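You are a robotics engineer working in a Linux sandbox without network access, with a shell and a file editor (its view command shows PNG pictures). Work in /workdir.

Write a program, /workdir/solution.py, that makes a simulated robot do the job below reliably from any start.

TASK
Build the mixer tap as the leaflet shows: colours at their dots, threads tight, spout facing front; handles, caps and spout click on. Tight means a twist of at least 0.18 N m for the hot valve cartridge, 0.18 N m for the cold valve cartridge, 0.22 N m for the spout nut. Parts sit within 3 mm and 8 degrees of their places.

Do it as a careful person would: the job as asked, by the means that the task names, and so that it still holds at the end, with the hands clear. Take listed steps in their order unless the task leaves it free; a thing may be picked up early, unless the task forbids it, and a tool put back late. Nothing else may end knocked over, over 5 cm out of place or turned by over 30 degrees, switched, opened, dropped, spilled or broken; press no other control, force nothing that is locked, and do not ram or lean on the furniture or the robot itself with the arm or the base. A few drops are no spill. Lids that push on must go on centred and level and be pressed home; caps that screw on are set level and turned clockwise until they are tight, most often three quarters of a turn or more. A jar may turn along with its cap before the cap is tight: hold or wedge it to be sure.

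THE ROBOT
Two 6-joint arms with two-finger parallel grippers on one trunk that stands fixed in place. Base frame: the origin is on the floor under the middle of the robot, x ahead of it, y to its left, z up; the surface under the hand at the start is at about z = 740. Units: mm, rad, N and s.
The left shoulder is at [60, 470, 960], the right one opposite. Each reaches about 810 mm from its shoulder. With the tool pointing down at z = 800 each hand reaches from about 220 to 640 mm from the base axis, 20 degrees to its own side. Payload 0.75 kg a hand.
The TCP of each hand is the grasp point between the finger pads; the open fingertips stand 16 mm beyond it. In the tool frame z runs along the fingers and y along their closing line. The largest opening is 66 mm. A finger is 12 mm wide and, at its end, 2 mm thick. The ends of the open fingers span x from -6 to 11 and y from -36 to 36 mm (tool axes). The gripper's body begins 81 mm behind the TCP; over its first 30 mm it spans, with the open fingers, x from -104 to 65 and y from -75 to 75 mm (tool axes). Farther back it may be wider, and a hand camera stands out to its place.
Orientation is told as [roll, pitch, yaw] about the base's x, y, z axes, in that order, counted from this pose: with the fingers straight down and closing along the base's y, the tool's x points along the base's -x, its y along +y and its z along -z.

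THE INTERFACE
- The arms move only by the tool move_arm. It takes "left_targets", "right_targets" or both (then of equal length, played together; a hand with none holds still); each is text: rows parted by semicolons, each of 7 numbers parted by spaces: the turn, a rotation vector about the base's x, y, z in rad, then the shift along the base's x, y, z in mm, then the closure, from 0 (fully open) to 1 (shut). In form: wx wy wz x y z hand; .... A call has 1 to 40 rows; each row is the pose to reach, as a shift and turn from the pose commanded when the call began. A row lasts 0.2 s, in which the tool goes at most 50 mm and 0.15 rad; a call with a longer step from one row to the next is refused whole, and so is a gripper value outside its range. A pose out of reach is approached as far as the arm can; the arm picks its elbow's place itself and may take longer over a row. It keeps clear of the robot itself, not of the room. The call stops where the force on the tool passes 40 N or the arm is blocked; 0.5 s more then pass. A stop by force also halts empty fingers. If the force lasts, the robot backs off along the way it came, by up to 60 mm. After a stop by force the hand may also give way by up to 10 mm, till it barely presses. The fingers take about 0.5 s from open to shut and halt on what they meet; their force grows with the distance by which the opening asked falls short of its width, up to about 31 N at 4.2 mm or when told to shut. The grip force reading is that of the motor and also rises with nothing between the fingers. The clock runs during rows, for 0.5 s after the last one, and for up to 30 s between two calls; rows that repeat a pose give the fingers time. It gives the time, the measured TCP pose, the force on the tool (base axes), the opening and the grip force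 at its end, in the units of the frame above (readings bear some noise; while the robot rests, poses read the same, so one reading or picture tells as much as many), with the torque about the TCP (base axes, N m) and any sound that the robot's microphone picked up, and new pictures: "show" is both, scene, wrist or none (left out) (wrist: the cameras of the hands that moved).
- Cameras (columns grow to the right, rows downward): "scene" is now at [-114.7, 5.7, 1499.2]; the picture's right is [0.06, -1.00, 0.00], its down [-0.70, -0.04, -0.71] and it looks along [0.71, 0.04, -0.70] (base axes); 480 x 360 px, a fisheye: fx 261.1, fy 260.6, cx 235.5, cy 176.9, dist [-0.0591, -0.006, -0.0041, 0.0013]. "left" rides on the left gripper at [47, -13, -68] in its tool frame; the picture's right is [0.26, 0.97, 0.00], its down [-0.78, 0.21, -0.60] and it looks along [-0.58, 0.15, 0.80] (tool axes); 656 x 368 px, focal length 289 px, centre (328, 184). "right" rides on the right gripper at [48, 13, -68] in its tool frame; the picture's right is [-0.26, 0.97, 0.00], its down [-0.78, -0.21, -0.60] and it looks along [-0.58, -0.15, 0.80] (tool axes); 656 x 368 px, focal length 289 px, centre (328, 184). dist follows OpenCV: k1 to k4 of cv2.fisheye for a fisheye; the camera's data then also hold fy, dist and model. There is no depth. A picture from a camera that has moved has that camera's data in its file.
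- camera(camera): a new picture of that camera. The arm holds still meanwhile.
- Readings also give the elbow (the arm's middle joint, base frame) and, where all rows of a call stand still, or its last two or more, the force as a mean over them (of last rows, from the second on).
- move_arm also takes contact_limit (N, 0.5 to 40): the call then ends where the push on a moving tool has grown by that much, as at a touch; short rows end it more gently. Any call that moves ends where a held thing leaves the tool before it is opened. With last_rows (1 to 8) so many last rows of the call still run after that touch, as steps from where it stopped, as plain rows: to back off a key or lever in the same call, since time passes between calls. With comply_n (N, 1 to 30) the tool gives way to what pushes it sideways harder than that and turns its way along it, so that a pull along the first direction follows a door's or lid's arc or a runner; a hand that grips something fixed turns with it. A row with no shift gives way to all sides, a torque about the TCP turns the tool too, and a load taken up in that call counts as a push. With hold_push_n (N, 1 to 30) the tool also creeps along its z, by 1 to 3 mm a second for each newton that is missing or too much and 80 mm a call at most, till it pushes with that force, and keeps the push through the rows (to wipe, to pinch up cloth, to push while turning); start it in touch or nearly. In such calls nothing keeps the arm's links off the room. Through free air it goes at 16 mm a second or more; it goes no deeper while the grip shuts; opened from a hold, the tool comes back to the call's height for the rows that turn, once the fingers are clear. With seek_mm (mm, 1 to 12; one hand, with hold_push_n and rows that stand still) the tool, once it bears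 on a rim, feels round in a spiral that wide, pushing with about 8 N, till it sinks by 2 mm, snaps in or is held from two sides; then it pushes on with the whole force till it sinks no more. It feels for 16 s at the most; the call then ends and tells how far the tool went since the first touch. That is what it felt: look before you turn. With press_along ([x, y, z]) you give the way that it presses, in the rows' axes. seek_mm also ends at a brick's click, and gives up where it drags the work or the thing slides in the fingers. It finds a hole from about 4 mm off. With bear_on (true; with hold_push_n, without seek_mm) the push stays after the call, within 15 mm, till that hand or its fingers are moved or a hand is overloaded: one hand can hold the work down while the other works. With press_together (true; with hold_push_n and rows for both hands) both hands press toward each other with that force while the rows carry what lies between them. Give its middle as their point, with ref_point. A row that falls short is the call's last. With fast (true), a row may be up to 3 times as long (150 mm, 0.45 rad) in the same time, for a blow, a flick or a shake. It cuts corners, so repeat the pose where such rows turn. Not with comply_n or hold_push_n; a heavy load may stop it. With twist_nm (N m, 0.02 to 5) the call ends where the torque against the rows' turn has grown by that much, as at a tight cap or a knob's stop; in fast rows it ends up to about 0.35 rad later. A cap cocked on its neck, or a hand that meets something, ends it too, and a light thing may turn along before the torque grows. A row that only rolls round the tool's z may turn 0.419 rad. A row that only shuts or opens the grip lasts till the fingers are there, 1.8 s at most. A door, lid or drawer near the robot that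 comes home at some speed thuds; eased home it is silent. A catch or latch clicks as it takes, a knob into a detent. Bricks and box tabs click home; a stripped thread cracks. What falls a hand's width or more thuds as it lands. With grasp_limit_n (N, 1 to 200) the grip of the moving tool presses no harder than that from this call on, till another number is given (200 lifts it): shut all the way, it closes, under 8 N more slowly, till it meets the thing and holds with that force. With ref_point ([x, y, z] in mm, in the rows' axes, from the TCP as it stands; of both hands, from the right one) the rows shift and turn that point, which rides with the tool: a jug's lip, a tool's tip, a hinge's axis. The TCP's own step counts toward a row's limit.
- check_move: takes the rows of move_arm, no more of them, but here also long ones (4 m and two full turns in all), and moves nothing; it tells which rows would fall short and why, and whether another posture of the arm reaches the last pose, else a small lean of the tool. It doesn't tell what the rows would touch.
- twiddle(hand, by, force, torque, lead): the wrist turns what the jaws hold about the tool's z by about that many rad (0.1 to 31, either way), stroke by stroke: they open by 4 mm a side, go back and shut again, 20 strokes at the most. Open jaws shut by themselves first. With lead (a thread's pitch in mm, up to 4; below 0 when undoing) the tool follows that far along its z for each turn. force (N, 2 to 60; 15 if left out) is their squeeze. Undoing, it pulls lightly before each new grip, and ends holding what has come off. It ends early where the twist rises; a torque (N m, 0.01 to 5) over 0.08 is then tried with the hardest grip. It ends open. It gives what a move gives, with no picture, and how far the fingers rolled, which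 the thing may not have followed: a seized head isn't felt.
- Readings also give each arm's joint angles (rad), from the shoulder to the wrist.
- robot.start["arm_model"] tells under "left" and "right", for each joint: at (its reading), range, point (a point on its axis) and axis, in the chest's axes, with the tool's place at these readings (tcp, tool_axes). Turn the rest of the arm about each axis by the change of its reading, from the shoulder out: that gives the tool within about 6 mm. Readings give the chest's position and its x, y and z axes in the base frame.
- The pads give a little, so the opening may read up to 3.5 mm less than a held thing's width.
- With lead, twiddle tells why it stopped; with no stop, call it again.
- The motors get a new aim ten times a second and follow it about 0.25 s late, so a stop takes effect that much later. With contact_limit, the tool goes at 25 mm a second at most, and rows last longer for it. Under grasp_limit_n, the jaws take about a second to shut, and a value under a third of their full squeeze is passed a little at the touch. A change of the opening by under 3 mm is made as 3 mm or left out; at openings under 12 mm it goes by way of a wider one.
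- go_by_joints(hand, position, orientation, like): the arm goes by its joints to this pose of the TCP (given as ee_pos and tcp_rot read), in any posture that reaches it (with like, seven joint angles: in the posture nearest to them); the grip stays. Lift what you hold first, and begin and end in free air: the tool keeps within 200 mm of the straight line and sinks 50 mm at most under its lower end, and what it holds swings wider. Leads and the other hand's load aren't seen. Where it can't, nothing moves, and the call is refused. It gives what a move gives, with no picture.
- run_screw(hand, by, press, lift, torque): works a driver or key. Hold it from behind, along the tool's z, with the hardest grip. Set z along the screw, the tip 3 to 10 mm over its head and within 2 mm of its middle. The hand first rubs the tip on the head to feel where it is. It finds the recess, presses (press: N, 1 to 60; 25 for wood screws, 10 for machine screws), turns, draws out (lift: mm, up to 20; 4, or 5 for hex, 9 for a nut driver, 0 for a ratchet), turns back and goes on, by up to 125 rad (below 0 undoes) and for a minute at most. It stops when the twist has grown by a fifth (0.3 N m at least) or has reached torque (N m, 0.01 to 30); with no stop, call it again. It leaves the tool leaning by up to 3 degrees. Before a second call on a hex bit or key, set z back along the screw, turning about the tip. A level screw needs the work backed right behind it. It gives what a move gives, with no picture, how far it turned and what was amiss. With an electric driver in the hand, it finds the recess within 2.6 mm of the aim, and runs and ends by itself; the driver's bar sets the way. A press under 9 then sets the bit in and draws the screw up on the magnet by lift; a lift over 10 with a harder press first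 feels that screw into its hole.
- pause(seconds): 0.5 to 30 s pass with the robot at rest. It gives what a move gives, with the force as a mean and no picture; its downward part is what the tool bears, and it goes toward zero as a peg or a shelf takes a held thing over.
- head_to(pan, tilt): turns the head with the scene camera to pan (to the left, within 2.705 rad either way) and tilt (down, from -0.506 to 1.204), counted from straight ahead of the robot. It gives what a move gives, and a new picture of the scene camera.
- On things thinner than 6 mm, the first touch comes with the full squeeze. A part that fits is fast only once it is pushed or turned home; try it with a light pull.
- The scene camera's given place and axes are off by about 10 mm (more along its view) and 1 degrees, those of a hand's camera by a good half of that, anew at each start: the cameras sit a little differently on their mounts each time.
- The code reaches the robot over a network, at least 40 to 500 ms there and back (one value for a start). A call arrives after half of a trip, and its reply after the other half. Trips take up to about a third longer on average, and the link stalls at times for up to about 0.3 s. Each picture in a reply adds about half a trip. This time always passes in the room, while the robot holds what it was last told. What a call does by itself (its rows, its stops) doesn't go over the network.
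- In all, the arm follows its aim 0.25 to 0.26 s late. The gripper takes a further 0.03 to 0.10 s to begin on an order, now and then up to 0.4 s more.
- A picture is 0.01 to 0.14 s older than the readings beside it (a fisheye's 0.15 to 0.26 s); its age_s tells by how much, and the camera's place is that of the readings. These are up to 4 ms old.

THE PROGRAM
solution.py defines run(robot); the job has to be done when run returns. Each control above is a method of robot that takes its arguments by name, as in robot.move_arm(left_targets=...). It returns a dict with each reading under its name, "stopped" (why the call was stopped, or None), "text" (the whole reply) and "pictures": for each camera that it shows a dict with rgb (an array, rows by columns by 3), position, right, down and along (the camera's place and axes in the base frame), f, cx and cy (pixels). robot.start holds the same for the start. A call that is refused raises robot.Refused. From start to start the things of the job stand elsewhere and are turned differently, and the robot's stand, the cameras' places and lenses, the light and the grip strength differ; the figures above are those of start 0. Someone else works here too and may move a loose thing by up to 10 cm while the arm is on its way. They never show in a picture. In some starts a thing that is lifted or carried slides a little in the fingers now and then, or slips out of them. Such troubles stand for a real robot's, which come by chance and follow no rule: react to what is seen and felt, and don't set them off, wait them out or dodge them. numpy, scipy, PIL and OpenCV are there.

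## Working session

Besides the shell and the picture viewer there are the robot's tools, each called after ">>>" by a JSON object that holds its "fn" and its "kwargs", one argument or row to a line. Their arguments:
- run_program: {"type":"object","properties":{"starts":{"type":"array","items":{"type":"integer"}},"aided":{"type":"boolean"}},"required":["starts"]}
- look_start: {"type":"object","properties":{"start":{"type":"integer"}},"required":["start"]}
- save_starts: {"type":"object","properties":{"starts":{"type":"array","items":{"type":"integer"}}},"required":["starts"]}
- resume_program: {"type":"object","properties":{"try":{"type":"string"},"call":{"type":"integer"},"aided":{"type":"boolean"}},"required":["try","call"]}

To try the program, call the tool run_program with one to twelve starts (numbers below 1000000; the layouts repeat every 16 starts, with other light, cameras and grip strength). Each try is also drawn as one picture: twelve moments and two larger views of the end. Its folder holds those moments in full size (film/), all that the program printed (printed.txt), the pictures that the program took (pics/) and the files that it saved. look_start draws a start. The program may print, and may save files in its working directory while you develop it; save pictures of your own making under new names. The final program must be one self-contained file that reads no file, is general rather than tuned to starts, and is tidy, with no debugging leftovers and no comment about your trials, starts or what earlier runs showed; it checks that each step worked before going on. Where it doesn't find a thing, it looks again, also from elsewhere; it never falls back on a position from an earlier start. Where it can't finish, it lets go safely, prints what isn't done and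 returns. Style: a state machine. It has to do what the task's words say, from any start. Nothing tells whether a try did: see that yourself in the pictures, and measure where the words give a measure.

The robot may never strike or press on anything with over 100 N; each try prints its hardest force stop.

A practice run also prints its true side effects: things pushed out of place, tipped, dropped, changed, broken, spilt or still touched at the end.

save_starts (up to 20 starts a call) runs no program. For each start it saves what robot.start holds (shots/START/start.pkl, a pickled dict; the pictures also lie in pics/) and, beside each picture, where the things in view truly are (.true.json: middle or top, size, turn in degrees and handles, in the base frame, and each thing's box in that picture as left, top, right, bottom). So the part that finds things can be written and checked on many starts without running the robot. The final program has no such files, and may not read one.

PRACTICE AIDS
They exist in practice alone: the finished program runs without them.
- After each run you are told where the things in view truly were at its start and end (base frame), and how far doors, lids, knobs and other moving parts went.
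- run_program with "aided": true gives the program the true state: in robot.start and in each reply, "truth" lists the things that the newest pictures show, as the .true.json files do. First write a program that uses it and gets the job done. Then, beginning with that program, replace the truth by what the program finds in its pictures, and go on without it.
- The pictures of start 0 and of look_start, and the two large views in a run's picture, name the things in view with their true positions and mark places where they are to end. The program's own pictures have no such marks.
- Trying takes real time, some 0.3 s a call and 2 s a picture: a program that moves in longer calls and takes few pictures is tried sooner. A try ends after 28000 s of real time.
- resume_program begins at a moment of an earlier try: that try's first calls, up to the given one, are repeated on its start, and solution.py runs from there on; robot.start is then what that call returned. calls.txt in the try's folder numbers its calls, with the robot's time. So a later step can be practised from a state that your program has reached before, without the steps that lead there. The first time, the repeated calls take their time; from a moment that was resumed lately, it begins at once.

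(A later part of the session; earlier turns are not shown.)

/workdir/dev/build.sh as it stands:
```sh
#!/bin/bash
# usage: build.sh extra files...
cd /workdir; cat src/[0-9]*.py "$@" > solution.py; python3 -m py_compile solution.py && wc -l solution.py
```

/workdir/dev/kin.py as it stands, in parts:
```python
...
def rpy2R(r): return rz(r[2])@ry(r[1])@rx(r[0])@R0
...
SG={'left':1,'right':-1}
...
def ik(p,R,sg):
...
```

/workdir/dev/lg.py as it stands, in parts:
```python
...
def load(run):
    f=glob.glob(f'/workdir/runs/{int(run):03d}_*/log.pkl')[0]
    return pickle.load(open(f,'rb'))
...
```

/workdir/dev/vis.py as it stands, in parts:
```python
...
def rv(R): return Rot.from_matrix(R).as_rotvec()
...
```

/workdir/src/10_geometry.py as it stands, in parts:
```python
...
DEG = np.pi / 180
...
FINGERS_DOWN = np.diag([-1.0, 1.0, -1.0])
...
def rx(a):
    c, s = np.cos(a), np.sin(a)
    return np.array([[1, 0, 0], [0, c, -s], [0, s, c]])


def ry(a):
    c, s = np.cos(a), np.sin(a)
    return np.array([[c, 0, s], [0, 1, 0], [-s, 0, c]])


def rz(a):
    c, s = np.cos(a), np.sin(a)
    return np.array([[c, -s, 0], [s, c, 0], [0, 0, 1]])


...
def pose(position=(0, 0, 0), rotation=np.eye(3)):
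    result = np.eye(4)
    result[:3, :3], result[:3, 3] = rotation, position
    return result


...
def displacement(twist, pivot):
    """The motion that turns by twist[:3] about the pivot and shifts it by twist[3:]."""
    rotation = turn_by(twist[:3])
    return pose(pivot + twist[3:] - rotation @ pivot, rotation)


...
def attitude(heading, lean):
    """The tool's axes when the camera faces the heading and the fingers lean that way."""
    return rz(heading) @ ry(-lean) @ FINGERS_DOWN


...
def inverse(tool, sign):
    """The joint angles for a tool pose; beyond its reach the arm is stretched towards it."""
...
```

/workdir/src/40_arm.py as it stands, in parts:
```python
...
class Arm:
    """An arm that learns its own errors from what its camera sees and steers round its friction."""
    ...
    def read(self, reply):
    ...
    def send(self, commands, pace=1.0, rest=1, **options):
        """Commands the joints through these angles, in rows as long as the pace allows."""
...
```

```bash
cd /workdir; sed -n 14,24p runs/008_start4/printed.txt; cat > dev/t13.py <<'E'
import sys,pickle,glob,numpy as np
exec(open('/workdir/src/10_geometry.py').read())
np.set_printoptions(precision=1,suppress=True,linewidth=200)
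L=pickle.load(open(glob.glob(f'/workdir/runs/{int(sys.argv[1]):03d}_*/log.pkl')[0],'rb'))
side='left';sg=1
def T(d): r,p,y=d[side+'_tcp_rot'];return pose(d[side+'_ee_pos'],rz(y)@ry(p)@rx(r)@FINGERS_DOWN)
C=None;q0=None;c0=None
for e in L:
    if e['name']!='move_arm' or side+'_targets' not in e['kw']: continue
    row=np.array(e['kw'][side+'_targets'].split(';')[-1].split(),float)
    if C is None: C=pose([291.3,202.5,1119.8],FINGERS_DOWN)
    C=displacement(row[:6],C[:3,3])@C
    q=inverse(T(e['d']),sg);c=inverse(C,sg)
    if q0 is not None and int(sys.argv[2])<=e['n']<=int(sys.argv[3]): print(e['n'],'dc',(c-c0)*1e3,'dq',(q-q0)*1e3,'lag',(c-q)*1e3,e['d'][side+'_wrist_force'])
    q0,c0=q,c
E
python3 dev/t13.py 8 4 60
```

```text
glide [-0.57  0.13  4.59] settled [-0.63 -0.66 -0.53] 7 play [ 3.  14.   5.5  2.5  3.5  5. ]
glide [-0.42  1.35 -4.07] settled [ 2.07 -0.82  2.27] 7 play [ 3.   14.    6.11  2.5   3.5   5.  ]
glide [ 1.43 -0.53  2.15] settled [ 1.06 -0.45 -0.11] 7 play [ 3.   14.    6.11  2.37  3.5   5.  ]
glide [-2.   -0.01 -5.54] settled [-0.14 -0.16 -0.21] 6 play [ 3.   17.71  6.72  2.37  4.53  5.  ]
glide [-1.51  1.34 -1.75] settled [ 0.29 -0.83  0.82] 7 play [ 3.   17.71  6.72  2.37  4.53  5.  ]
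glide [ 1.53 -2.18  2.52] settled [ 0.44 -0.28  0.36] 7 play [ 3.   17.71  6.72  3.05  3.39  5.  ]
glide [ 0.4  -1.61  0.76] settled [-0.54 -1.56  0.43] 7 play [ 3.   17.25  6.72  1.16  2.5   2.08]
glide [ 0.76  0.72 -1.12] settled [0.4  0.83 0.6 ] 7 play [ 3.   19.64  6.72  4.42  4.08  2.08]
1 tip [-0.37 -0.43  1.18] lag [-2.18 14.59 -6.68  0.26  0.11 -9.15] [-2.9  2.2  2.5] [ 0.08  0.11 -0.02]
2 tip [-0.31 -0.57 -0.73] lag [-2.27 16.37 -6.16 -0.32 -2.21 -8.6 ] [-3.   2.9  3.1] [ 0.08  0.11 -0.03]
3 tip [-0.01 -0.97 -1.23] lag [-2.79 22.38 -4.43 -0.35 -9.99 -7.1 ] [-9.   4.9 14. ] [0.1  0.03 0.05]
4 dc [ 439.6  499.7 -910.5  -75.5  181.  -177.4] dq [ 450.9  486.1 -894.8  -61.6  167.1 -162.3] lag [  3.3  -1.5 -11.7  -9.4   1.9  -5.7] [-5.9, 5.0, -1.7]
6 dc [ 136.   118.5   36.1 -134.7 -241.3 1177.2] dq [ 138.2  104.6   34.  -143.7 -232.2 1171.2] lag [ 1.1 12.5 -9.5 -0.4 -7.1  0.4] [0.8, 1.2, 2.3]
8 dc [ -334.3  -117.4   152.4   344.1   -94.4 -2041.7] dq [ -331.7   -76.5   145.3   345.2   -88.4 -2037.8] lag [ -1.5 -28.4  -2.5  -1.6 -13.1  -3.5] [6.4, -4.0, -0.7]
10 dc [ 166.8 -120.5  417.  -242.5 -641.8  999.3] dq [ 156.7 -124.5  414.9 -221.6 -641.   963.9] lag [  8.5 -24.4  -0.3 -22.5 -13.9  32. ] [4.8, -3.7, -2.2]
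12 dc [  -0.6  399.3 -713.3   64.5  765.1  310.3] dq [   3.4  363.3 -690.9   41.2  752.4  337.2] lag [  4.5  11.6 -22.7   0.8  -1.2   5.1] [-6.4, 5.0, -1.2]
14 dc [ -93.3 -196.5  381.8  192.4 -430.4 -926.1] dq [ -88.8 -155.6  361.   193.8 -419.6 -921.8] lag [  0.  -29.4  -1.8  -0.7 -12.1   0.8] [7.0, -3.8, -1.5]
16 dc [  -2.    54.9  -72.7 -177.9   87.7  465.2] dq [  -3.4   13.5  -52.9 -167.8   75.2  452.5] lag [  1.4  12.  -21.6 -10.8   0.4  13.5] [-4.6, 2.4, 0.6]
17 dc [-2.2 13.6 -7.9  5.9  2.9  0.1] dq [ -3.6  14.1 -11.9   4.1   8.5   3. ] lag [  2.8  11.5 -17.6  -9.1  -5.1  10.5] [-6.3, 3.3, 0.7]
18 dc [ -0.   -0.3  11.3   6.4  -7.1 -10. ] dq [-0.2  1.4 -0.2  0.1 -3.1 -0.4] lag [ 2.9  9.9 -6.1 -2.7 -9.1  0.9] [0.7, -1.4, 1.9]
19 dc [  0.  -27.4   3.6   6.5  -2.4  -2.5] dq [ 0.4 -0.5  0.9  1.  -0.5  0.6] lag [  2.6 -17.1  -3.4   2.8 -11.1  -2.2] [3.0, -2.2, -1.1]
20 dc [ 0.  -0.   3.3  4.6 -2.6 -3.4] dq [ -0.9   0.7   6.5  14.6  -6.7 -17.9] lag [  3.5 -17.9  -6.6  -7.3  -6.9  12.4] [4.6, -3.1, -1.1]
21 dc [  6.   -1.7 -11.3 -14.2   7.8  14.5] dq [  3.1  -0.5   0.2 -11.9   3.1  12.3] lag [  6.3 -19.  -18.   -9.6  -2.2  14.6] [1.5, -0.5, -2.3]
22 dc [-0.   0.1 -3.5 -5.6  0.9  2.2] dq [ 0.1 -0.9 -2.2  0.   0.2 -0.9] lag [  6.2 -18.  -19.4 -15.3  -1.6  17.7] [-2.6, 2.0, -3.2]
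23 dc [  2.9 -22.6  31.8 -13.9   0.9  55.1] dq [  0.9 -12.4  19.1 -17.5   3.1  57.1] lag [  8.2 -28.2  -6.7 -11.6  -3.8  15.7] [6.6, -3.7, -2.1]
24 dc [ -0.1  -8.9  -0.4   6.4  -0.1 -10.1] dq [ 1.3 -9.9  3.6 -0.4 -1.6 -1.6] lag [  6.8 -27.1 -10.7  -4.8  -2.3   7.2] [6.7, -3.4, -1.4]
25 dc [ 0.   0.1 -0.   2.2 -9.7 -1.6] dq [ 2.2 -1.7  3.  -2.3 -7.4  3.4] lag [  4.6 -25.3 -13.7  -0.3  -4.7   2.2] [3.8, -1.1, -1.7]
26 dc [-5.7 27.  -9.1  8.2  9.2 -5.1] dq [ -1.7   0.1  -0.9  13.3   2.5 -12.4] lag [  0.6   1.6 -21.8  -5.3   2.    9.5] [-1.3, 0.4, 0.3]
27 dc [  0.    2.2  -3.7 -10.5   3.1   9.9] dq [-0.6  0.2 -2.2 -2.2  3.9  5.1] lag [  1.2   3.6 -23.3 -13.6   1.2  14.3] [-4.2, 2.9, 0.0]
28 dc [-0.   2.1  0.1 -6.3 -9.6  2.1] dq [ -0.1   0.5  -6.7 -10.1   1.8   1.7] lag [  1.3   5.2 -16.5  -9.8 -10.2  14.7] [-5.6, 2.1, 1.3]
29 dc [ 0.1  1.1 11.2  5.  -2.6  0.3] dq [-0.1 -0.3  0.8  1.7 -4.7  1.5] lag [ 1.4  6.6 -6.1 -6.5 -8.1 13.5] [1.8, -1.4, 1.6]
30 dc [ 19.3  34.5 -21.1  13.9 -19.2 -45.1] dq [ 13.4  32.5 -13.   15.1 -16.3 -37.1] lag [  7.4   8.6 -14.3  -7.7 -11.    5.4] [-3.2, 2.7, 1.7]
31 dc [ 0.2  2.  12.5  4.5  0.1 10.5] dq [ 1.  -0.9  5.8  3.1 -5.5  7.4] lag [ 6.6 11.5 -7.5 -6.3 -5.3  8.5] [0.9, -0.8, 2.1]
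32 dc [ -0.1   3.2   0.2  -7.7   2.5 -10.6] dq [  0.8   2.3   1.8  -4.4  -2.2 -10. ] lag [ 5.6 12.4 -9.1 -9.5 -0.7  7.9] [1.5, -0.8, 2.8]
33 dc [  0.    0.2 -12.4  -2.9   8.3  10.1] dq [ 0.3  1.1 -2.5 -8.1 14.5  6.7] lag [  5.3  11.6 -19.   -4.3  -6.9  11.4] [-4.6, 5.0, 0.3]
34 dc [ -0.    0.1   0.    4.7 -10.9 -10. ] dq [ 0.4  0.  -1.   5.3 -7.8 -9.5] lag [  4.9  11.6 -18.   -4.9 -10.   10.9] [-4.1, 2.5, 1.1]
35 dc [ 0.1  0.  -0.  -6.4  0.1 10.1] dq [-0.1  0.6 -1.  -2.5 -5.  10.2] lag [  5.   11.1 -17.   -8.8  -5.   10.8] [-3.1, 3.4, 1.5]
36 dc [ -0.1  -0.1   0.    0.4   8.1 -10.4] dq [ 0.3  0.2  0.  -1.5  0.1 -3.6] lag [  4.7  10.8 -17.   -6.9   3.    4.1] [-3.9, 2.5, -0.1]
37 dc [ -7.3 -52.1  71.1  19.4 -36.1 -48.7] dq [ -0.8 -13.4  58.5  12.9 -25.3 -43.2] lag [ -1.9 -28.   -4.4  -0.3  -7.8  -1.4] [6.0, -4.1, -3.4]
38 dc [ -3.2 -11.9  -0.5   3.3   0.   -4.8] dq [ -4.5 -15.5   5.6   8.6  -2.6 -12.7] lag [ -0.6 -24.4 -10.5  -5.7  -5.2   6.5] [5.6, -4.1, -2.1]
39 dc [  0.1  34.6 -10.4  -1.3  -0.2  10.3] dq [-1.8 -0.3 -3.5 -0.1 -0.4  5.1] lag [  1.4  10.5 -17.3  -6.8  -4.9  11.7] [-4.1, 2.8, 1.0]
40 dc [ 5.9  3.4  0.1 -5.2  0.   2.7] dq [-0.4  4.6 -1.2  1.1  0.5  0.8] lag [  7.7   9.3 -16.1 -13.1  -5.5  13.6] [-4.8, 2.8, 2.1]
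41 dc [ 3.5  0.   0.  -6.3  0.   1.9] dq [  6.    0.1  -0.4 -10.4  -2.7   4.3] lag [  5.3   9.3 -15.6  -8.9  -2.7  11.2] [-0.3, 0.7, 1.8]
42 dc [ -6.   -0.1   0.1   5.1   7.6 -10.2] dq [-2.8 -0.3  0.6  6.9  3.1 -9.4] lag [  2.1   9.4 -16.1 -10.7   1.8  10.4] [-2.3, 1.6, 1.0]
43 dc [ -4.2   8.4 -54.1 -27.7  43.9 108.8] dq [ -4.9   5.3 -43.3 -24.4  38.5 101.4] lag [  2.7  12.5 -27.  -14.    7.2  17.8] [-5.7, 4.3, 0.8]
44 dc [ 0.   0.3 -8.6  5.8  4.9  3.2] dq [  0.1   2.7 -15.1   1.5  11.2   1.5] lag [  2.7  10.1 -20.5  -9.8   0.9  19.5] [-6.0, 3.8, 1.6]
45 dc [  0.1 -33.5  12.6  -0.4  -9.7   1.9] dq [ 0.4 -0.7  1.7 -1.6 -1.3  7.3] lag [  2.4 -22.7  -9.6  -8.6  -7.6  14.2] [6.0, -4.9, -1.8]
46 dc [ -0.1  -0.1   5.3   0.3  -6.5 -10.2] dq [-0.5  0.   5.6 -1.9 -9.3 -2.6] lag [  2.8 -22.8  -9.9  -6.4  -4.8   6.5] [2.7, -2.5, -1.2]
47 dc [-0.  -0.1  0.   4.5  8.3 -3.2] dq [-0.2 -1.3  1.3  0.9  8.9 -0.3] lag [  3.  -21.7 -11.2  -2.8  -5.4   3.6] [2.2, -1.4, -2.3]
48 dc [ -0.    0.1  -0.    3.8 -10.8  -2.8] dq [ 0.6 -1.2  1.7  5.6 -6.9 -1.6] lag [  2.4 -20.3 -12.9  -4.6  -9.3   2.4] [1.0, -1.4, -2.3]
49 dc [ -0.1  33.7 -12.6  -6.3  10.7  -1.9] dq [ 0.1  3.1 -9.7 -0.4  8.2 -9.2] lag [  2.2  10.2 -15.8 -10.6  -6.8   9.7] [-5.5, 3.6, 0.6]
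50 dc [-24.5   1.4  35.8  17.7 -32.4 -68.8] dq [-21.6   1.5  16.8   8.7 -23.2 -62.6] lag [ -0.8  10.2   3.2  -1.6 -16.1   3.5] [0.9, -0.6, 2.0]
51 dc [-2.6 -0.1 10.5  1.7 -6.5 10.5] dq [ -3.7   0.2  16.6   3.3 -13.2   4.3] lag [ 0.3  9.8 -2.9 -3.1 -9.4  9.7] [1.9, -1.4, 2.3]
52 dc [ -0.1   0.2 -13.6   3.6   8.9 -10.3] dq [-0.4  0.6 -0.9  1.2  4.2 -0.1] lag [  0.6   9.4 -15.6  -0.7  -4.7  -0.6] [-5.2, 3.4, 1.0]
53 dc [-0.   0.1 -5.4  2.5  1.9 -1.4] dq [-1.1 -0.1 -3.5  4.5  2.7 -5.1] lag [  1.7   9.6 -17.5  -2.7  -5.6   3.1] [-5.8, 3.4, 1.4]
54 dc [  6.    0.2  -0.  -11.  -12.4  10. ] dq [ 0.4  1.1 -4.6 -7.5 -4.6  6.3] lag [  7.3   8.7 -13.   -6.2 -13.4   6.8] [-3.0, 2.5, 1.0]
55 dc [  2.  -34.6  -1.    0.4  18.2 -10.4] dq [ 4.1 -1.5  0.8 -1.3 13.  -4.2] lag [  5.2 -24.3 -14.8  -4.5  -8.1   0.5] [-0.8, 1.1, -2.7]
56 dc [ 0.1  0.1 -0.  -7.1 -9.9 10.3] dq [-0.1  0.1 -1.2 -4.2 -5.8  2.5] lag [  5.4 -24.3 -13.5  -7.5 -12.2   8.3] [0.3, -0.1, -2.0]
57 dc [ -0.8  61.3 -49.2  29.3  25.8 -81.9] dq [  0.8  28.2 -50.7  26.4  22.7 -80. ] lag [  3.7   8.8 -12.1  -4.5  -9.1   6.4] [-7.1, 3.4, 1.1]
58 dc [  0.1 -34.2  12.6  -8.1  -5.9  10. ] dq [ -0.4   1.2   6.9  -0.  -11.   -2. ] lag [  4.2 -26.6  -6.3 -12.6  -4.   18.4] [7.2, -2.9, -1.8]
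59 dc [ 0.1 -2.7 -0.2 -6.7  5.8 11.9] dq [ 0.7 -0.4 -0.8 -8.7  9.2 15. ] lag [  3.6 -28.8  -5.7 -10.6  -7.5  15.3] [4.4, -3.3, -2.3]
60 dc [-0.  -2.2 -0.1  0.1 -3.7 -4.2] dq [-0.2 -0.6 -0.5 -2.7  1.   1.7] lag [  3.7 -30.4  -5.3  -7.7 -12.2   9.4] [4.9, -2.9, -1.7]
```

```bash
cd /workdir/dev; cat > t14.py <<'E'
from dv import *
np.set_printoptions(precision=1,suppress=True,linewidth=200)
L=load(5);q0=None
for i,e in enumerate(L):
    s=e['side'];d=e['d'];sg=SG[s]
    if s!='left': continue
    p,R=np.array(d[s+'_ee_pos']),rpy2R(d[s+'_tcp_rot'])
    q=ik(p,R,sg);c=ik(e['cp'],e['cR'],sg)
    if q0 is not None and e['tag'] in('ctl','fing'): print(i,'dc',(c-c0)*1e3,'dq',(q-q0)*1e3,'lag',(c-q)*1e3,'dcp',e['cp']-cp0,'dp',p-p0,'dr',rv(R@Rp.T)*1e3)
    q0,c0,p0,Rp,cp0=q,c,p,R,e['cp']
E
python3 t14.py
```

```text
3 dc [0. 0. 0. 0. 0. 0.] dq [-2.   1.9  2.9  2.7 -2.5  0.7] lag [ -2.9  24.1 -10.5  -7.5   3.5   5.2] dcp [0. 0. 0.] dp [-0.5  0.3 -1.2] dr [-0.6  3.1  4.3]
4 dc [0. 0. 0. 0. 0. 0.] dq [ 0.   1.1  0.6 -0.3  0.5  2.8] lag [ -2.9  23.  -11.   -7.2   3.    2.4] dcp [0. 0. 0.] dp [-0.3  0.2 -0.4] dr [2.1 1.8 2.3]
5 dc [0. 0. 0. 0. 0. 0.] dq [-0.3  2.4  0.7  0.2 -0.   3.1] lag [ -2.6  20.5 -11.7  -7.4   3.   -0.6] dcp [0. 0. 0.] dp [-0.3  0.2 -0.8] dr [2.2 2.8 3.3]
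6 dc [0. 0. 0. 0. 0. 0.] dq [-0.9  4.  -1.5  0.   1.8 -1.1] lag [ -1.7  16.5 -10.2  -7.4   1.3   0.4] dcp [0. 0. 0.] dp [ 0.1  0.2 -0.7] dr [ 1.3  3.9 -0.3]
7 dc [0. 0. 0. 0. 0. 0.] dq [-0.8  0.   0.4  2.1 -1.  -3.2] lag [ -0.9  16.5 -10.6  -9.5   2.3   3.6] dcp [0. 0. 0.] dp [ 0.  -0.2 -0.1] dr [-2.8  0.3 -1. ]
24 dc [-268.2  112.   213.2 -173.2 -649.6 -933.3] dq [-267.9  101.3  220.2 -160.9 -661.6 -930.9] lag [ -0.   12.9 -19.1  -8.5  13.4   2.4] dcp [145.6  67.5 -98. ] dp [143.5  65.2 -94.3] dr [  -2.9 -360.3 -766.3]
25 dc [-1.4  2.2 -3.9  1.   1.4 -2.3] dq [ 0.1 -0.1  1.3 -0.3 -1.2  0.5] lag [ -1.5  15.2 -24.3  -7.2  16.   -0.3] dcp [1. 0. 0.] dp [-0.2  0.1 -0.3] dr [0. 0. 0.]
26 dc [-1.4  2.2 -3.9  1.   1.4 -2.3] dq [-1.5  0.9 -1.5  4.1  3.9 -8.3] lag [ -1.4  16.5 -26.7 -10.2  13.6   5.7] dcp [1. 0. 0.] dp [-0.1  0.5 -0.3] dr [ 2.2  3.5 -3.7]
27 dc [-1.4  2.2 -3.9  1.   1.5 -2.2] dq [-2.   4.5 -3.  -0.8  0.8 -1.1] lag [ -0.8  14.2 -27.6  -8.4  14.2   4.6] dcp [1. 0. 0.] dp [ 1.   0.7 -1.4] dr [2.4 1.2 0.7]
28 dc [-1.4  2.2 -3.9  1.   1.5 -2.2] dq [-2.9  0.7 -2.8  1.8  1.7 -4.4] lag [  0.8  15.7 -28.7  -9.2  14.    6.7] dcp [1. 0. 0.] dp [1.2 0.7 0.4] dr [0. 0. 0.]
29 dc [-2.7  4.5 -7.9  2.   3.  -4.4] dq [-1.3  3.9 -8.   1.4  3.9 -2.8] lag [ -0.6  16.3 -28.6  -8.7  13.1   5. ] dcp [2. 0. 0.] dp [ 1.6 -0.5  0.3] dr [0. 0. 0.]
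30 dc [-2.7  4.5 -7.9  2.   3.  -4.4] dq [-2.9  5.3 -6.9  1.7  1.2 -4.3] lag [ -0.4  15.5 -29.6  -8.5  14.9   4.9] dcp [2. 0. 0.] dp [ 2.   0.1 -0.6] dr [0. 0. 0.]
31 dc [ 1.4 -2.2  4.  -1.  -1.5  2.2] dq [-0.3  0.4 -0.8  0.2  0.3 -0.4] lag [  1.2  12.8 -24.8  -9.7  13.1   7.5] dcp [-1.  0.  0.] dp [0.2 0.  0. ] dr [0. 0. 0.]
32 dc [ 1.4 -2.2  3.9 -1.  -1.5  2.2] dq [-0.1  0.4 -0.3  0.  -0.1 -0.2] lag [  2.7  10.2 -20.6 -10.7  11.7   9.9] dcp [-1.  0.  0.] dp [ 0.1  0.  -0.1] dr [0. 0. 0.]
33 dc [ 1.4 -2.2  3.9 -1.  -1.5  2.2] dq [-0.2 -0.2  1.6  0.7 -1.6  3.2] lag [  4.2   8.1 -18.2 -12.4  11.8   8.9] dcp [-1.  0.  0.] dp [-0.2  0.1 -0.3] dr [-1.8  0.6  3.3]
34 dc [ 1.4 -2.2  3.9 -1.  -1.5  2.2] dq [ 0.7  0.5  4.3 -2.2 -1.   2.8] lag [  4.9   5.5 -18.5 -11.2  11.4   8.3] dcp [-1.  0.  0.] dp [-1.1  0.7 -1.5] dr [2.8 2.2 0.7]
35 dc [ 2.7 -4.4  7.8 -2.  -2.9  4.5] dq [ 1.4  0.2  6.5  0.7 -2.8  1.5] lag [  6.3   0.9 -17.3 -13.9  11.2  11.3] dcp [-2.  0.  0.] dp [-1.9  0.4 -2. ] dr [1.3 3.8 0. ]
36 dc [ 2.8 -4.4  7.7 -2.  -2.9  4.5] dq [ 2.6 -0.5  4.4 -2.9  0.1  5.1] lag [  6.4  -3.1 -13.9 -13.    8.3  10.7] dcp [-2.  0.  0.] dp [-1.7  0.1 -1.1] dr [2.8 2.2 0.7]
37 dc [ 2.8 -4.4  7.7 -2.  -2.9  4.5] dq [ 3.3  0.3 11.5 -3.5 -3.6  7. ] lag [  5.9  -7.8 -17.7 -11.5   9.1   8.2] dcp [-2.  0.  0.] dp [-3.4  1.  -3.5] dr [5.  5.7 1. ]
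38 dc [ 2.8 -4.4  7.6 -2.1 -2.8  4.6] dq [ 1.4 -0.9  7.8  1.6 -3.3 -1.1] lag [  7.3 -11.2 -17.8 -15.2   9.5  14. ] dcp [-2.  0.  0.] dp [-2.2  0.5 -1.8] dr [ 1.3  3.8 -2. ]
39 dc [-2.8  4.4 -7.6  2.1  2.8 -4.6] dq [ 0.1 -0.4  0.3 -0.   0.1  0.2] lag [  4.4  -6.5 -25.8 -13.1  12.2   9.2] dcp [2. 0. 0.] dp [-0.1  0.   0.1] dr [0. 0. 0.]
40 dc [-2.8  4.4 -7.7  2.   2.9 -4.5] dq [-0.2  0.2 -9.4  1.1  4.8 -5.7] lag [  1.8  -2.3 -24.1 -12.2  10.2  10.4] dcp [2. 0. 0.] dp [ 1.9 -1.4  2.5] dr [-1.3 -3.8 -4. ]
41 dc [-1.7 -1.7  3.1  0.6 -1.6 -1.9] dq [-2.1 -0.3 -0.3  1.1  0.3 -2.9] lag [  2.1  -3.8 -20.7 -12.7   8.4  11.3] dcp [0. 1. 0.] dp [0.6 0.7 0.2] dr [0. 0. 0.]
42 dc [-1.8 -1.7  3.1  0.6 -1.6 -1.9] dq [ 0.1 -0.9  1.3 -1.5 -2.2  1.3] lag [  0.3  -4.7 -19.  -10.6   9.    8.1] dcp [0. 1. 0.] dp [0.1 0.  0.2] dr [-0.7 -1.9 -0. ]
43 dc [-1.8 -1.7  3.   0.6 -1.5 -2. ] dq [-3.5  1.2 -2.2 -0.2  3.3 -2.3] lag [  2.   -7.5 -13.8  -9.8   4.2   8.4] dcp [0. 1. 0.] dp [ 1.1  1.5 -0.1] dr [2.5 1.2 1.6]
44 dc [-1.8 -1.7  3.   0.6 -1.5 -2. ] dq [-1.  -0.3  1.   3.2 -1.6 -3.4] lag [  1.2  -8.9 -11.7 -12.5   4.2   9.8] dcp [0. 1. 0.] dp [ 0.   0.1 -0.1] dr [-1.8  0.6 -0.6]
45 dc [-3.5 -3.4  6.   1.2 -3.1 -4. ] dq [-4.4 -0.3  4.4 -0.3 -2.  -3.5] lag [  2.1 -12.1 -10.1 -11.    3.1   9.4] dcp [0. 2. 0.] dp [ 0.4  2.5 -1.1] dr [2.5 1.2 0.6]
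46 dc [-3.6 -3.4  6.   1.2 -3.  -4. ] dq [-4.4  0.3  7.8  1.7 -3.4 -6.6] lag [  2.9 -15.8 -11.8 -11.5   3.5  12. ] dcp [0. 2. 0.] dp [-0.6  2.9 -2.4] dr [ 3.5  4.1 -1.4]
47 dc [ 1.8  1.7 -3.  -0.6  1.5  2. ] dq [-0.  -0.6  0.6  0.  -0.  -0. ] lag [  4.8 -13.6 -15.4 -12.1   5.1  14. ] dcp [ 0. -1.  0.] dp [-0.1  0.1  0.1] dr [0. 0. 0.]
48 dc [ 1.8  1.7 -3.  -0.6  1.5  2. ] dq [ 0.6 -1.   2.  -0.2 -3.1  3.7] lag [  5.9 -10.8 -20.4 -12.5   9.7  12.3] dcp [ 0. -1.  0.] dp [-0.2 -0.3  0.1] dr [-2.5 -1.2  2.4]
49 dc [ 1.8  1.7 -3.  -0.6  1.5  2. ] dq [ 0.2 -0.2 -0.4  0.   0.7  0.1] lag [  7.5  -8.9 -22.9 -13.1  10.6  14.2] dcp [ 0. -1.  0.] dp [ 0.  -0.1  0.2] dr [0. 0. 0.]
50 dc [ 1.8  1.7 -3.  -0.6  1.5  2. ] dq [ 0.5  0.1 -0.2 -0.2  0.2  0.6] lag [  8.8  -7.3 -25.7 -13.5  11.9  15.6] dcp [ 0. -1.  0.] dp [-0.1 -0.2  0. ] dr [0. 0. 0.]
51 dc [ 3.5  3.5 -6.1 -1.2  3.1  3.9] dq [ 5.4 -0.7 -4.  -0.1  1.6  6.6] lag [  6.9  -3.1 -27.8 -14.5  13.4  12.9] dcp [ 0. -2.  0.] dp [-0.6 -2.9  1.5] dr [-3.7 -1.9  1. ]
52 dc [ 3.5  3.5 -6.1 -1.1  3.1  3.9] dq [ 3.9  0.6 -2.9 -2.7  1.   5.5] lag [  6.5  -0.2 -31.1 -13.   15.5  11.2] dcp [ 0. -2.  0.] dp [-0.3 -1.8  0.6] dr [-0.7 -1.9 -0. ]
53 dc [ 3.5  3.5 -6.2 -1.1  3.1  3.8] dq [ 2.7 -0.1 -5.   0.6  1.8  1.5] lag [  7.3   3.4 -32.3 -14.7  16.8  13.5] dcp [ 0. -2.  0.] dp [ 0.3 -2.   1.5] dr [-2.8 -2.2 -0.7]
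54 dc [ 3.5  3.5 -6.2 -1.1  3.2  3.8] dq [ 5.  -0.6 -7.8 -3.9  5.5  7.8] lag [  5.8   7.6 -30.7 -11.9  14.5   9.5] dcp [ 0. -2.  0.] dp [ 0.3 -2.7  2.5] dr [-1.3 -3.8  1. ]
55 dc [-3.5 -3.5  6.2  1.1 -3.2 -3.8] dq [-0.2  0.2 -1.1  0.8  0.8 -1.9] lag [  2.5   3.9 -23.4 -11.6  10.6   7.6] dcp [0. 2. 0.] dp [ 0.2 -0.1  0.2] dr [ 0.  0. -1.]
56 dc [-3.5 -3.5  6.2  1.1 -3.1 -3.8] dq [-2.6  0.8 -0.6  2.2 -0.8 -6. ] lag [  1.7  -0.4 -16.6 -12.7   8.3   9.8] dcp [0. 2. 0.] dp [ 0.8  0.7 -0.2] dr [-0.  0. -2.]
57 dc [ 0.  -1.7 -0.9  0.5  2.6 -0.7] dq [ 0.1 -0.1  0.1 -1.   0.2  2.8] lag [  1.6  -2.1 -17.6 -11.1  10.6   6.3] dcp [0. 0. 1.] dp [0.  0.1 0. ] dr [ 0. -0.  2.]
58 dc [ 0.  -1.7 -0.9  0.5  2.6 -0.7] dq [-0.2 -0.2  0.3  0.1 -0.2 -0.2] lag [  1.8  -3.6 -18.8 -10.6  13.3   5.8] dcp [0. 0. 1.] dp [0.  0.1 0. ] dr [0. 0. 0.]
59 dc [ 0.  -1.7 -0.9  0.5  2.6 -0.7] dq [-0.3 -0.1  0.2  1.1 -0.4 -3. ] lag [  2.   -5.2 -19.9 -11.2  16.3   8.1] dcp [0. 0. 1.] dp [0. 0. 0.] dr [-0.  0. -2.]
60 dc [ 0.  -1.7 -0.9  0.5  2.6 -0.7] dq [-0.2  0.2 -0.9  0.1  2.9 -0.4] lag [  2.3  -7.1 -20.  -10.8  16.    7.8] dcp [0. 0. 1.] dp [-0.1  0.3  0. ] dr [1.6 1.6 0.3]
61 dc [ 0.  -3.4 -1.9  1.   5.2 -1.4] dq [-0.5 -0.7  1.3  0.2  2.7 -2.5] lag [  2.8  -9.8 -23.1  -9.9  18.5   8.9] dcp [0. 0. 2.] dp [-0.5  0.8 -0.2] dr [ 2.8  2.2 -1.3]
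62 dc [ 0.  -3.4 -1.9  1.   5.2 -1.4] dq [ 0.3 -0.9 -0.4  0.7  7.7  0.6] lag [  2.5 -12.3 -24.6  -9.6  16.    6.9] dcp [0. 0. 2.] dp [-1.   0.7  0.1] dr [3.8 5.  1.6]
63 dc [ 0.   1.7  1.  -0.5 -2.6  0.7] dq [ 0.  -0.7  0.6 -0.8 -1.8 -0.3] lag [  2.5  -9.9 -24.3  -9.3  15.2   7.9] dcp [ 0.  0. -1.] dp [ 0.2 -0.1  0.3] dr [-0.7 -1.9 -1. ]
64 dc [ 0.   1.7  0.9 -0.5 -2.6  0.7] dq [-0.3  0.3 -0.9  0.2  0.5 -0.5] lag [  2.7  -8.4 -22.5 -10.   12.1   9.1] dcp [ 0.  0. -1.] dp [0.2 0.  0.1] dr [0. 0. 0.]
65 dc [ 0.   1.7  0.9 -0.5 -2.6  0.7] dq [-0.2 -0.3  0.2  0.1  0.1 -0.3] lag [  2.9  -6.4 -21.8 -10.7   9.4  10. ] dcp [ 0.  0. -1.] dp [0.  0.1 0.1] dr [0. 0. 0.]
66 dc [ 0.   1.7  0.9 -0.5 -2.6  0.7] dq [-0.9 -0.  -0.2  2.  -2.5 -2.4] lag [  3.8  -4.7 -20.6 -13.2   9.3  13.1] dcp [ 0.  0. -1.] dp [ 0.5 -0.2  0.2] dr [-2.5 -1.2 -0.6]
67 dc [ 0.   3.4  1.8 -1.1 -5.2  1.4] dq [ 0.   0.2 -0.4 -0.  -3.1  1.9] lag [  3.8  -1.5 -18.4 -14.3   7.3  12.6] dcp [ 0.  0. -2.] dp [ 0.5 -0.5  0.2] dr [-2.8 -2.2  1.3]
68 dc [ 0.   3.4  1.8 -1.1 -5.1  1.4] dq [ 0.2  0.5 -0.  -2.  -5.4  1.8] lag [  3.6   1.5 -16.6 -13.3   7.6  12.3] dcp [ 0.  0. -2.] dp [ 0.8 -0.6  0.1] dr [-2.6 -4.4 -0.3]
69 dc [ 0.   3.5  1.7 -1.1 -5.1  1.4] dq [-0.4 -0.   1.4  0.5 -3.8  1.2] lag [  4.    5.  -16.3 -14.9   6.2  12.4] dcp [ 0.  0. -2.] dp [ 0.2 -0.1 -0.2] dr [-2.4 -1.2  1.3]
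70 dc [ 0.   3.5  1.7 -1.1 -5.1  1.4] dq [ 0.6 -0.5  2.8 -2.4 -6.   0.8] lag [  3.4   9.  -17.4 -13.5   7.2  13. ] dcp [ 0.  0. -2.] dp [ 0.1 -0.3 -0.2] dr [-1.3 -3.8 -2. ]
71 dc [ 0.  -3.5 -1.7  1.1  5.1 -1.4] dq [-0.  -0.   0.9 -0.1 -0.8  0.2] lag [  3.4   5.5 -19.9 -12.3  13.1  11.4] dcp [0. 0. 2.] dp [-0.1  0.1 -0.2] dr [0. 0. 0.]
72 dc [ 0.  -3.5 -1.7  1.1  5.1 -1.4] dq [-0.   0.4 -0.9  0.6  5.8 -0.5] lag [  3.5   1.6 -20.7 -11.8  12.4  10.5] dcp [0. 0. 2.] dp [-0.6  0.6 -0.3] dr [3.5 4.1 0.7]
```

```bash
cd /workdir/dev; cat > t14.py <<'E'
from dv import *
np.set_printoptions(precision=1,suppress=True,linewidth=200)
L=load(5);q0=None
for i,e in enumerate(L):
    s=e['side'];d=e['d'];sg=SG[s]
    if s!='left': continue
    p,R=np.array(d[s+'_ee_pos']),rpy2R(d[s+'_tcp_rot'])
    q=ik(p,R,sg);c=ik(e['cp'],e['cR'],sg);j=np.delete(d[s+'_joint angles'],2)
    if q0 is not None and e['tag'] in('ctl','fing') and i<56: print(i,'dc',(c-c0)*1e3,'dj',(j-j0)*1e3,'j-q',(j-q)*1e3,d[s+'_tcp_rot'])
    q0,c0,p0,Rp,cp0,j0=q,c,p,R,e['cp'],j
E
python3 t14.py; cd ..; python3 - <<'E'
import pickle
L=pickle.load(open('runs/008_start4/log.pkl','rb'))
for e in L[15:24]: print(e['n'],e['kw'],e['d']['left_joint angles'],e['d']['clock'])
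print(L[20]['d']['text'])
E
```

```text
3 dc [0. 0. 0. 0. 0. 0.] dj [-1.  1.  4.  3. -2.  0.] j-q [ 1.3  0.5 -0.  -0.1  0.3 -0.8] [-0.014, 0.335, -0.108]
4 dc [0. 0. 0. 0. 0. 0.] dj [0. 2. 0. 0. 0. 3.] j-q [ 1.2  1.3 -0.6  0.3 -0.1 -0.6] [-0.012, 0.337, -0.105]
5 dc [0. 0. 0. 0. 0. 0.] dj [-2.  2.  1.  0.  0.  2.] j-q [-0.4  0.9 -0.3  0.  -0.1 -1.6] [-0.01, 0.34, -0.101]
6 dc [0. 0. 0. 0. 0. 0.] dj [ 0.  3. -1.  0.  0.  0.] j-q [ 0.4 -0.2  0.3  0.  -1.8 -0.5] [-0.009, 0.344, -0.101]
7 dc [0. 0. 0. 0. 0. 0.] dj [-2.  0.  0.  2.  0. -4.] j-q [-0.8 -0.2 -0.1 -0.  -0.9 -1.4] [-0.012, 0.344, -0.103]
24 dc [-268.2  112.   213.2 -173.2 -649.6 -933.3] dj [-267.  100.  220. -159. -660. -934.] j-q [-0.2 -0.5 -0.1  2.7  0.7 -3.1] [-0.01, -0.353, -0.34]
25 dc [-1.4  2.2 -3.9  1.   1.4 -2.3] dj [0. 0. 0. 0. 0. 0.] j-q [-0.3 -0.5 -1.4  3.   1.9 -3.6] [-0.01, -0.353, -0.34]
26 dc [-1.4  2.2 -3.9  1.   1.4 -2.3] dj [ 0.  1.  0.  0.  2. -3.] j-q [ 1.2 -0.3  0.  -1.1  0.   1.8] [-0.009, -0.349, -0.344]
27 dc [-1.4  2.2 -3.9  1.   1.5 -2.2] dj [-4.  6. -4.  1.  2. -4.] j-q [-0.8  1.1 -1.   0.8  1.2 -1.2] [-0.007, -0.347, -0.344]
28 dc [-1.4  2.2 -3.9  1.   1.5 -2.2] dj [-1.  0. -1.  2.  2. -5.] j-q [ 1.1  0.4  0.8  0.9  1.5 -1.8] [-0.007, -0.347, -0.344]
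29 dc [-2.7  4.5 -7.9  2.   3.  -4.4] dj [-2.  3. -7.  2.  3. -4.] j-q [ 0.5 -0.4  1.8  1.5  0.6 -3. ] [-0.007, -0.347, -0.344]
30 dc [-2.7  4.5 -7.9  2.   3.  -4.4] dj [-4.  7. -9.  2.  2. -5.] j-q [-0.6  1.3 -0.3  1.7  1.4 -3.8] [-0.007, -0.347, -0.344]
31 dc [ 1.4 -2.2  4.  -1.  -1.5  2.2] dj [ 0.  0. -2.  0.  0.  0.] j-q [-0.4  0.8 -1.5  1.5  1.1 -3.3] [-0.007, -0.347, -0.344]
32 dc [ 1.4 -2.2  3.9 -1.  -1.5  2.2] dj [0. 0. 0. 0. 0. 0.] j-q [-0.2  0.4 -1.2  1.5  1.2 -3.2] [-0.007, -0.347, -0.344]
33 dc [ 1.4 -2.2  3.9 -1.  -1.5  2.2] dj [ 0.  0.  2.  0. -2.  5.] j-q [-0.   0.6 -0.8  0.8  0.8 -1.3] [-0.009, -0.347, -0.34]
34 dc [ 1.4 -2.2  3.9 -1.  -1.5  2.2] dj [0. 0. 3. 0. 0. 0.] j-q [-0.8  0.2 -2.   2.9  1.8 -4.2] [-0.007, -0.344, -0.34]
35 dc [ 2.7 -4.4  7.8 -2.  -2.9  4.5] dj [ 2.  0.  7. -2. -3.  4.] j-q [-0.1  0.  -1.6  0.3  1.6 -1.6] [-0.007, -0.34, -0.34]
36 dc [ 2.8 -4.4  7.7 -2.  -2.9  4.5] dj [ 2.  0.  6. -2. -2.  5.] j-q [-0.8  0.5  0.1  1.2 -0.4 -1.8] [-0.005, -0.337, -0.34]
37 dc [ 2.8 -4.4  7.7 -2.  -2.9  4.5] dj [ 3.  0. 10. -2. -2.  4.] j-q [-1.   0.1 -1.4  2.7  1.2 -4.8] [-0.002, -0.33, -0.34]
38 dc [ 2.8 -4.4  7.6 -2.1 -2.8  4.6] dj [ 2.  0.  9. -3. -3.  5.] j-q [-0.4  1.1 -0.2 -1.9  1.4  1.3] [-0.002, -0.326, -0.342]
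39 dc [-2.8  4.4 -7.6  2.1  2.8 -4.6] dj [0. 0. 0. 0. 0. 0.] j-q [-0.5  1.5 -0.5 -1.9  1.3  1.2] [-0.002, -0.326, -0.342]
40 dc [-2.8  4.4 -7.7  2.   2.9 -4.5] dj [ 0.  0. -9.  2.  5. -5.] j-q [-0.3  1.2 -0.2 -1.   1.5  1.9] [-0.002, -0.33, -0.346]
41 dc [-1.7 -1.7  3.1  0.6 -1.6 -1.9] dj [-2. -2.  0.  0.  0. -2.] j-q [-0.3 -0.5  0.2 -2.1  1.2  2.8] [-0.002, -0.33, -0.346]
42 dc [-1.8 -1.7  3.1  0.6 -1.6 -1.9] dj [ 0.  0. -2.  0.  0.  0.] j-q [-0.4  0.4 -3.1 -0.6  3.4  1.5] [-0.002, -0.332, -0.346]
43 dc [-1.8 -1.7  3.   0.6 -1.5 -2. ] dj [-3.  0.  2.  1.  0. -7.] j-q [ 0.  -0.8  1.   0.6  0.1 -3.3] [0.0, -0.33, -0.345]
44 dc [-1.8 -1.7  3.   0.6 -1.5 -2. ] dj [0. 0. 0. 2. 0. 0.] j-q [ 1.1 -0.4  0.  -0.6  1.7  0.1] [-0.002, -0.33, -0.345]
45 dc [-3.5 -3.4  6.   1.2 -3.1 -4. ] dj [-5.  0.  5.  2. -5. -7.] j-q [ 0.5 -0.2  0.7  1.7 -1.3 -3.3] [0.0, -0.328, -0.345]
46 dc [-3.6 -3.4  6.   1.2 -3.  -4. ] dj [-6.  0.  7.  2. -2. -5.] j-q [-1.1 -0.5 -0.1  2.   0.1 -1.7] [0.002, -0.323, -0.347]
47 dc [ 1.8  1.7 -3.  -0.6  1.5  2. ] dj [ 0.  0.  2.  0. -2.  0.] j-q [-1.1  0.1  1.3  2.  -1.9 -1.7] [0.002, -0.323, -0.347]
48 dc [ 1.8  1.7 -3.  -0.6  1.5  2. ] dj [ 2. -1.  0.  0.  0.  3.] j-q [ 0.3  0.1 -0.6  2.2  1.2 -2.4] [0.0, -0.325, -0.344]
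49 dc [ 1.8  1.7 -3.  -0.6  1.5  2. ] dj [0. 0. 0. 0. 0. 0.] j-q [ 0.1  0.3 -0.2  2.2  0.5 -2.5] [0.0, -0.325, -0.344]
50 dc [ 1.8  1.7 -3.  -0.6  1.5  2. ] dj [0. 0. 0. 0. 0. 0.] j-q [-0.4  0.2  0.   2.4  0.4 -3.1] [0.0, -0.325, -0.344]
51 dc [ 3.5  3.5 -6.1 -1.2  3.1  3.9] dj [ 5.  0. -5. -2.  2.  9.] j-q [-0.8  0.9 -1.   0.5  0.8 -0.7] [-0.003, -0.328, -0.342]
52 dc [ 3.5  3.5 -6.1 -1.1  3.1  3.9] dj [ 4.  0. -2. -2.  2.  5.] j-q [-0.6  0.4 -0.1  1.2  1.8 -1.3] [-0.003, -0.33, -0.342]
53 dc [ 3.5  3.5 -6.2 -1.1  3.1  3.8] dj [ 3.  0. -5. -2.  1.  4.] j-q [-0.3  0.5 -0.1 -1.4  1.   1.2] [-0.005, -0.333, -0.342]
54 dc [ 3.5  3.5 -6.2 -1.1  3.2  3.8] dj [ 4.  0. -9.  0.  6.  3.] j-q [-1.3  1.1 -1.4  2.5  1.5 -3.6] [-0.005, -0.337, -0.341]
55 dc [-3.5 -3.5  6.2  1.1 -3.2 -3.8] dj [ 0.  0.  0.  0.  0. -2.] j-q [-1.1  0.9 -0.2  1.7  0.7 -3.7] [-0.005, -0.337, -0.342]
16 {'left_targets': '0.03009 0.03535 0.08549 2.38398 4.91347 -11.31316 0.00000;0.04831 0.05008 0.17453 6.24063 10.49119 -11.67571 0.00000;0.06658 0.06478 0.26210 9.69025 15.46396 -12.04641 0.00000;0.08487 0.07947 0.34967 13.14999 20.43157 -12.42265 0.00000;0.08487 0.07947 0.34967 13.14999 20.43157 -12.42265 0.00000'} [0.553, 0.522, 0.0, 1.583, 0.061, 0.836, -0.002] 23.1
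17 {'left_targets': '0.00018 0.01009 0.00514 0.59406 -0.10997 -4.59336 0.00000;0.00018 0.01009 0.00514 0.59406 -0.10997 -4.59336 0.00000'} [0.552, 0.536, 0.0, 1.573, 0.065, 0.841, 0.003] 24.1
18 {'left_targets': '-0.00097 0.00470 -0.00611 -2.57457 0.56461 -2.89646 0.00000;-0.00097 0.00470 -0.00611 -2.57457 0.56461 -2.89646 0.00000'} [0.552, 0.538, 0.0, 1.573, 0.065, 0.838, 0.003] 25.1
19 {'left_targets': '-0.01813 -0.01976 0.00093 1.62796 -2.13622 12.91163 0.00000;-0.01813 -0.01976 0.00093 1.62796 -2.13622 12.91163 0.00000'} [0.552, 0.538, 0.0, 1.573, 0.066, 0.84, 0.003] 26.2
20 {'left_targets': '-0.00242 0.00206 -0.00084 -0.84602 -0.24067 -0.82242 0.00000;-0.00242 0.00206 -0.00084 -0.84602 -0.24067 -0.82242 0.00000'} [0.552, 0.538, 0.0, 1.58, 0.079, 0.833, -0.012] 27.2
21 {'left_targets': '0.00514 -0.00850 0.00070 1.51805 -2.12160 3.82280 0.00000;0.00514 -0.00850 0.00070 1.51805 -2.12160 3.82280 0.00000'} [0.553, 0.536, 0.0, 1.58, 0.066, 0.836, -0.002] 28.2
22 {'left_targets': '0.00240 -0.00444 -0.00065 1.29099 0.17401 0.96300 0.00000;0.00240 -0.00444 -0.00065 1.29099 0.17401 0.96300 0.00000'} [0.553, 0.536, 0.0, 1.578, 0.066, 0.836, -0.002] 29.3
23 {'left_targets': '0.00604 0.01028 0.04402 -7.00143 5.10402 1.51366 0.00000;0.00604 0.01028 0.04402 -7.00143 5.10402 1.51366 0.00000'} [0.555, 0.524, 0.0, 1.597, 0.047, 0.838, 0.058] 30.3
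24 {'left_targets': '-0.00797 -0.00641 -0.00663 0.44227 -1.35753 4.60956 0.00000;-0.00797 -0.00641 -0.00663 0.44227 -1.35753 4.60956 0.00000'} [0.557, 0.513, 0.0, 1.602, 0.047, 0.836, 0.054] 31.4
clock: 28.2
left_ee_pos: [479.1, 199.3, 835.7]
left_tcp_rot: [-0.058, -0.189, -0.509]
left_wrist_force: [1.5, -0.5, -2.3]
left_torque: [-0.03, 0.01, 0.01]
left_width: 66.0
left_gripper_force: 0.1
left_joint angles: [0.553, 0.536, 0.0, 1.58, 0.066, 0.836, -0.002]
left_elbow: [234.0, 362.0, 1186.9]
right_ee_pos: [248.5, -431.6, 959.5]
right_tcp_rot: [0.019, -0.009, 0.0]
right_wrist_force: [2.1, 0.4, -0.4]
right_torque: [-0.01, 0.01, -0.02]
right_width: 66.0
right_gripper_force: 0.2
right_joint angles: [0.183, -0.515, 0.0, 2.393, 0.017, 1.251, 0.178]
right_elbow: [-34.1, -487.0, 1250.0]
left joints allow a turn about the tool's z of: [2.967, -2.967]
chest position: [0.1, 0.0, 959.9]
chest axes: [[1.0, 0.0, 0.0], [0.0, 1.0, 0.0], [0.0, 0.0, 1.0]]
head pan, tilt: [0.323, 1.072]
```

```bash
cd /workdir; cat > dev/e2.py <<'E'
def main(r):
    L, R = Arm(r, 'left'), Arm(r, 'right')
    print({k: v for k, v in r.start['pictures']['left'].items() if k != 'rgb'})
    T = pose([450, 230, 900], attitude(-.4, 15 * DEG)); q = inverse(T, 1)
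    rpy = Rotation.from_matrix(T[:3, :3] @ FINGERS_DOWN).as_euler('xyz')
    d = r.go_by_joints(hand='left', position=T[:3, 3].tolist(), orientation=rpy.tolist()); L.read(d); print(d['text'][:300])
    L.command = q
    def show(tag):
        j = np.delete(L.reply['left_joint angles'], 2)
        print(tag, 'cmd', (L.command - q) * 1e3, 'j', (j - q) * 1e3, 'lag', (L.command - j) * 1e3, 'p', np.array(L.reply['left_ee_pos']) - T[:3, 3])
    show('sync')
    for k in range(8): L.send([L.command], rest=0); show('zero1')
    for k in range(5): L.send([L.command], rest=14); show('zero15')
    for s, n in ((1, 20), (-1, 40), (1, 30)):
        for k in range(n): L.send([L.command + s * np.array([1, 2, -1, 1, -1, 1]) * 1e-3], rest=0); show('ramp')
    for k in range(10):
        L.send([L.command + (-1) ** k * np.array([30, 60, -30, 30, -30, 30]) * 1e-3], rest=1); show('step')
    for k in range(10):
        L.send([L.command + (-1) ** k * np.array([30, 60, -30, 30, -30, 30]) * 1e-3], pace=.05, rest=1); show('slow')
    rng = np.random.default_rng(0)
    for k in range(10):
        c = q + rng.normal(size=6) * .01; A = np.array([6, 24, 12, 8, 9, 9]) * 1e-3
        L.send([c + A * a for a in (1, 1, -.85, -.85, .7, .7, -.55, -.55, .4, .4, -.2, -.2, 0)], rest=1); show('dither')
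E
dev/build.sh dev/debug.py dev/e2.py
```

```text
690 solution.py
```

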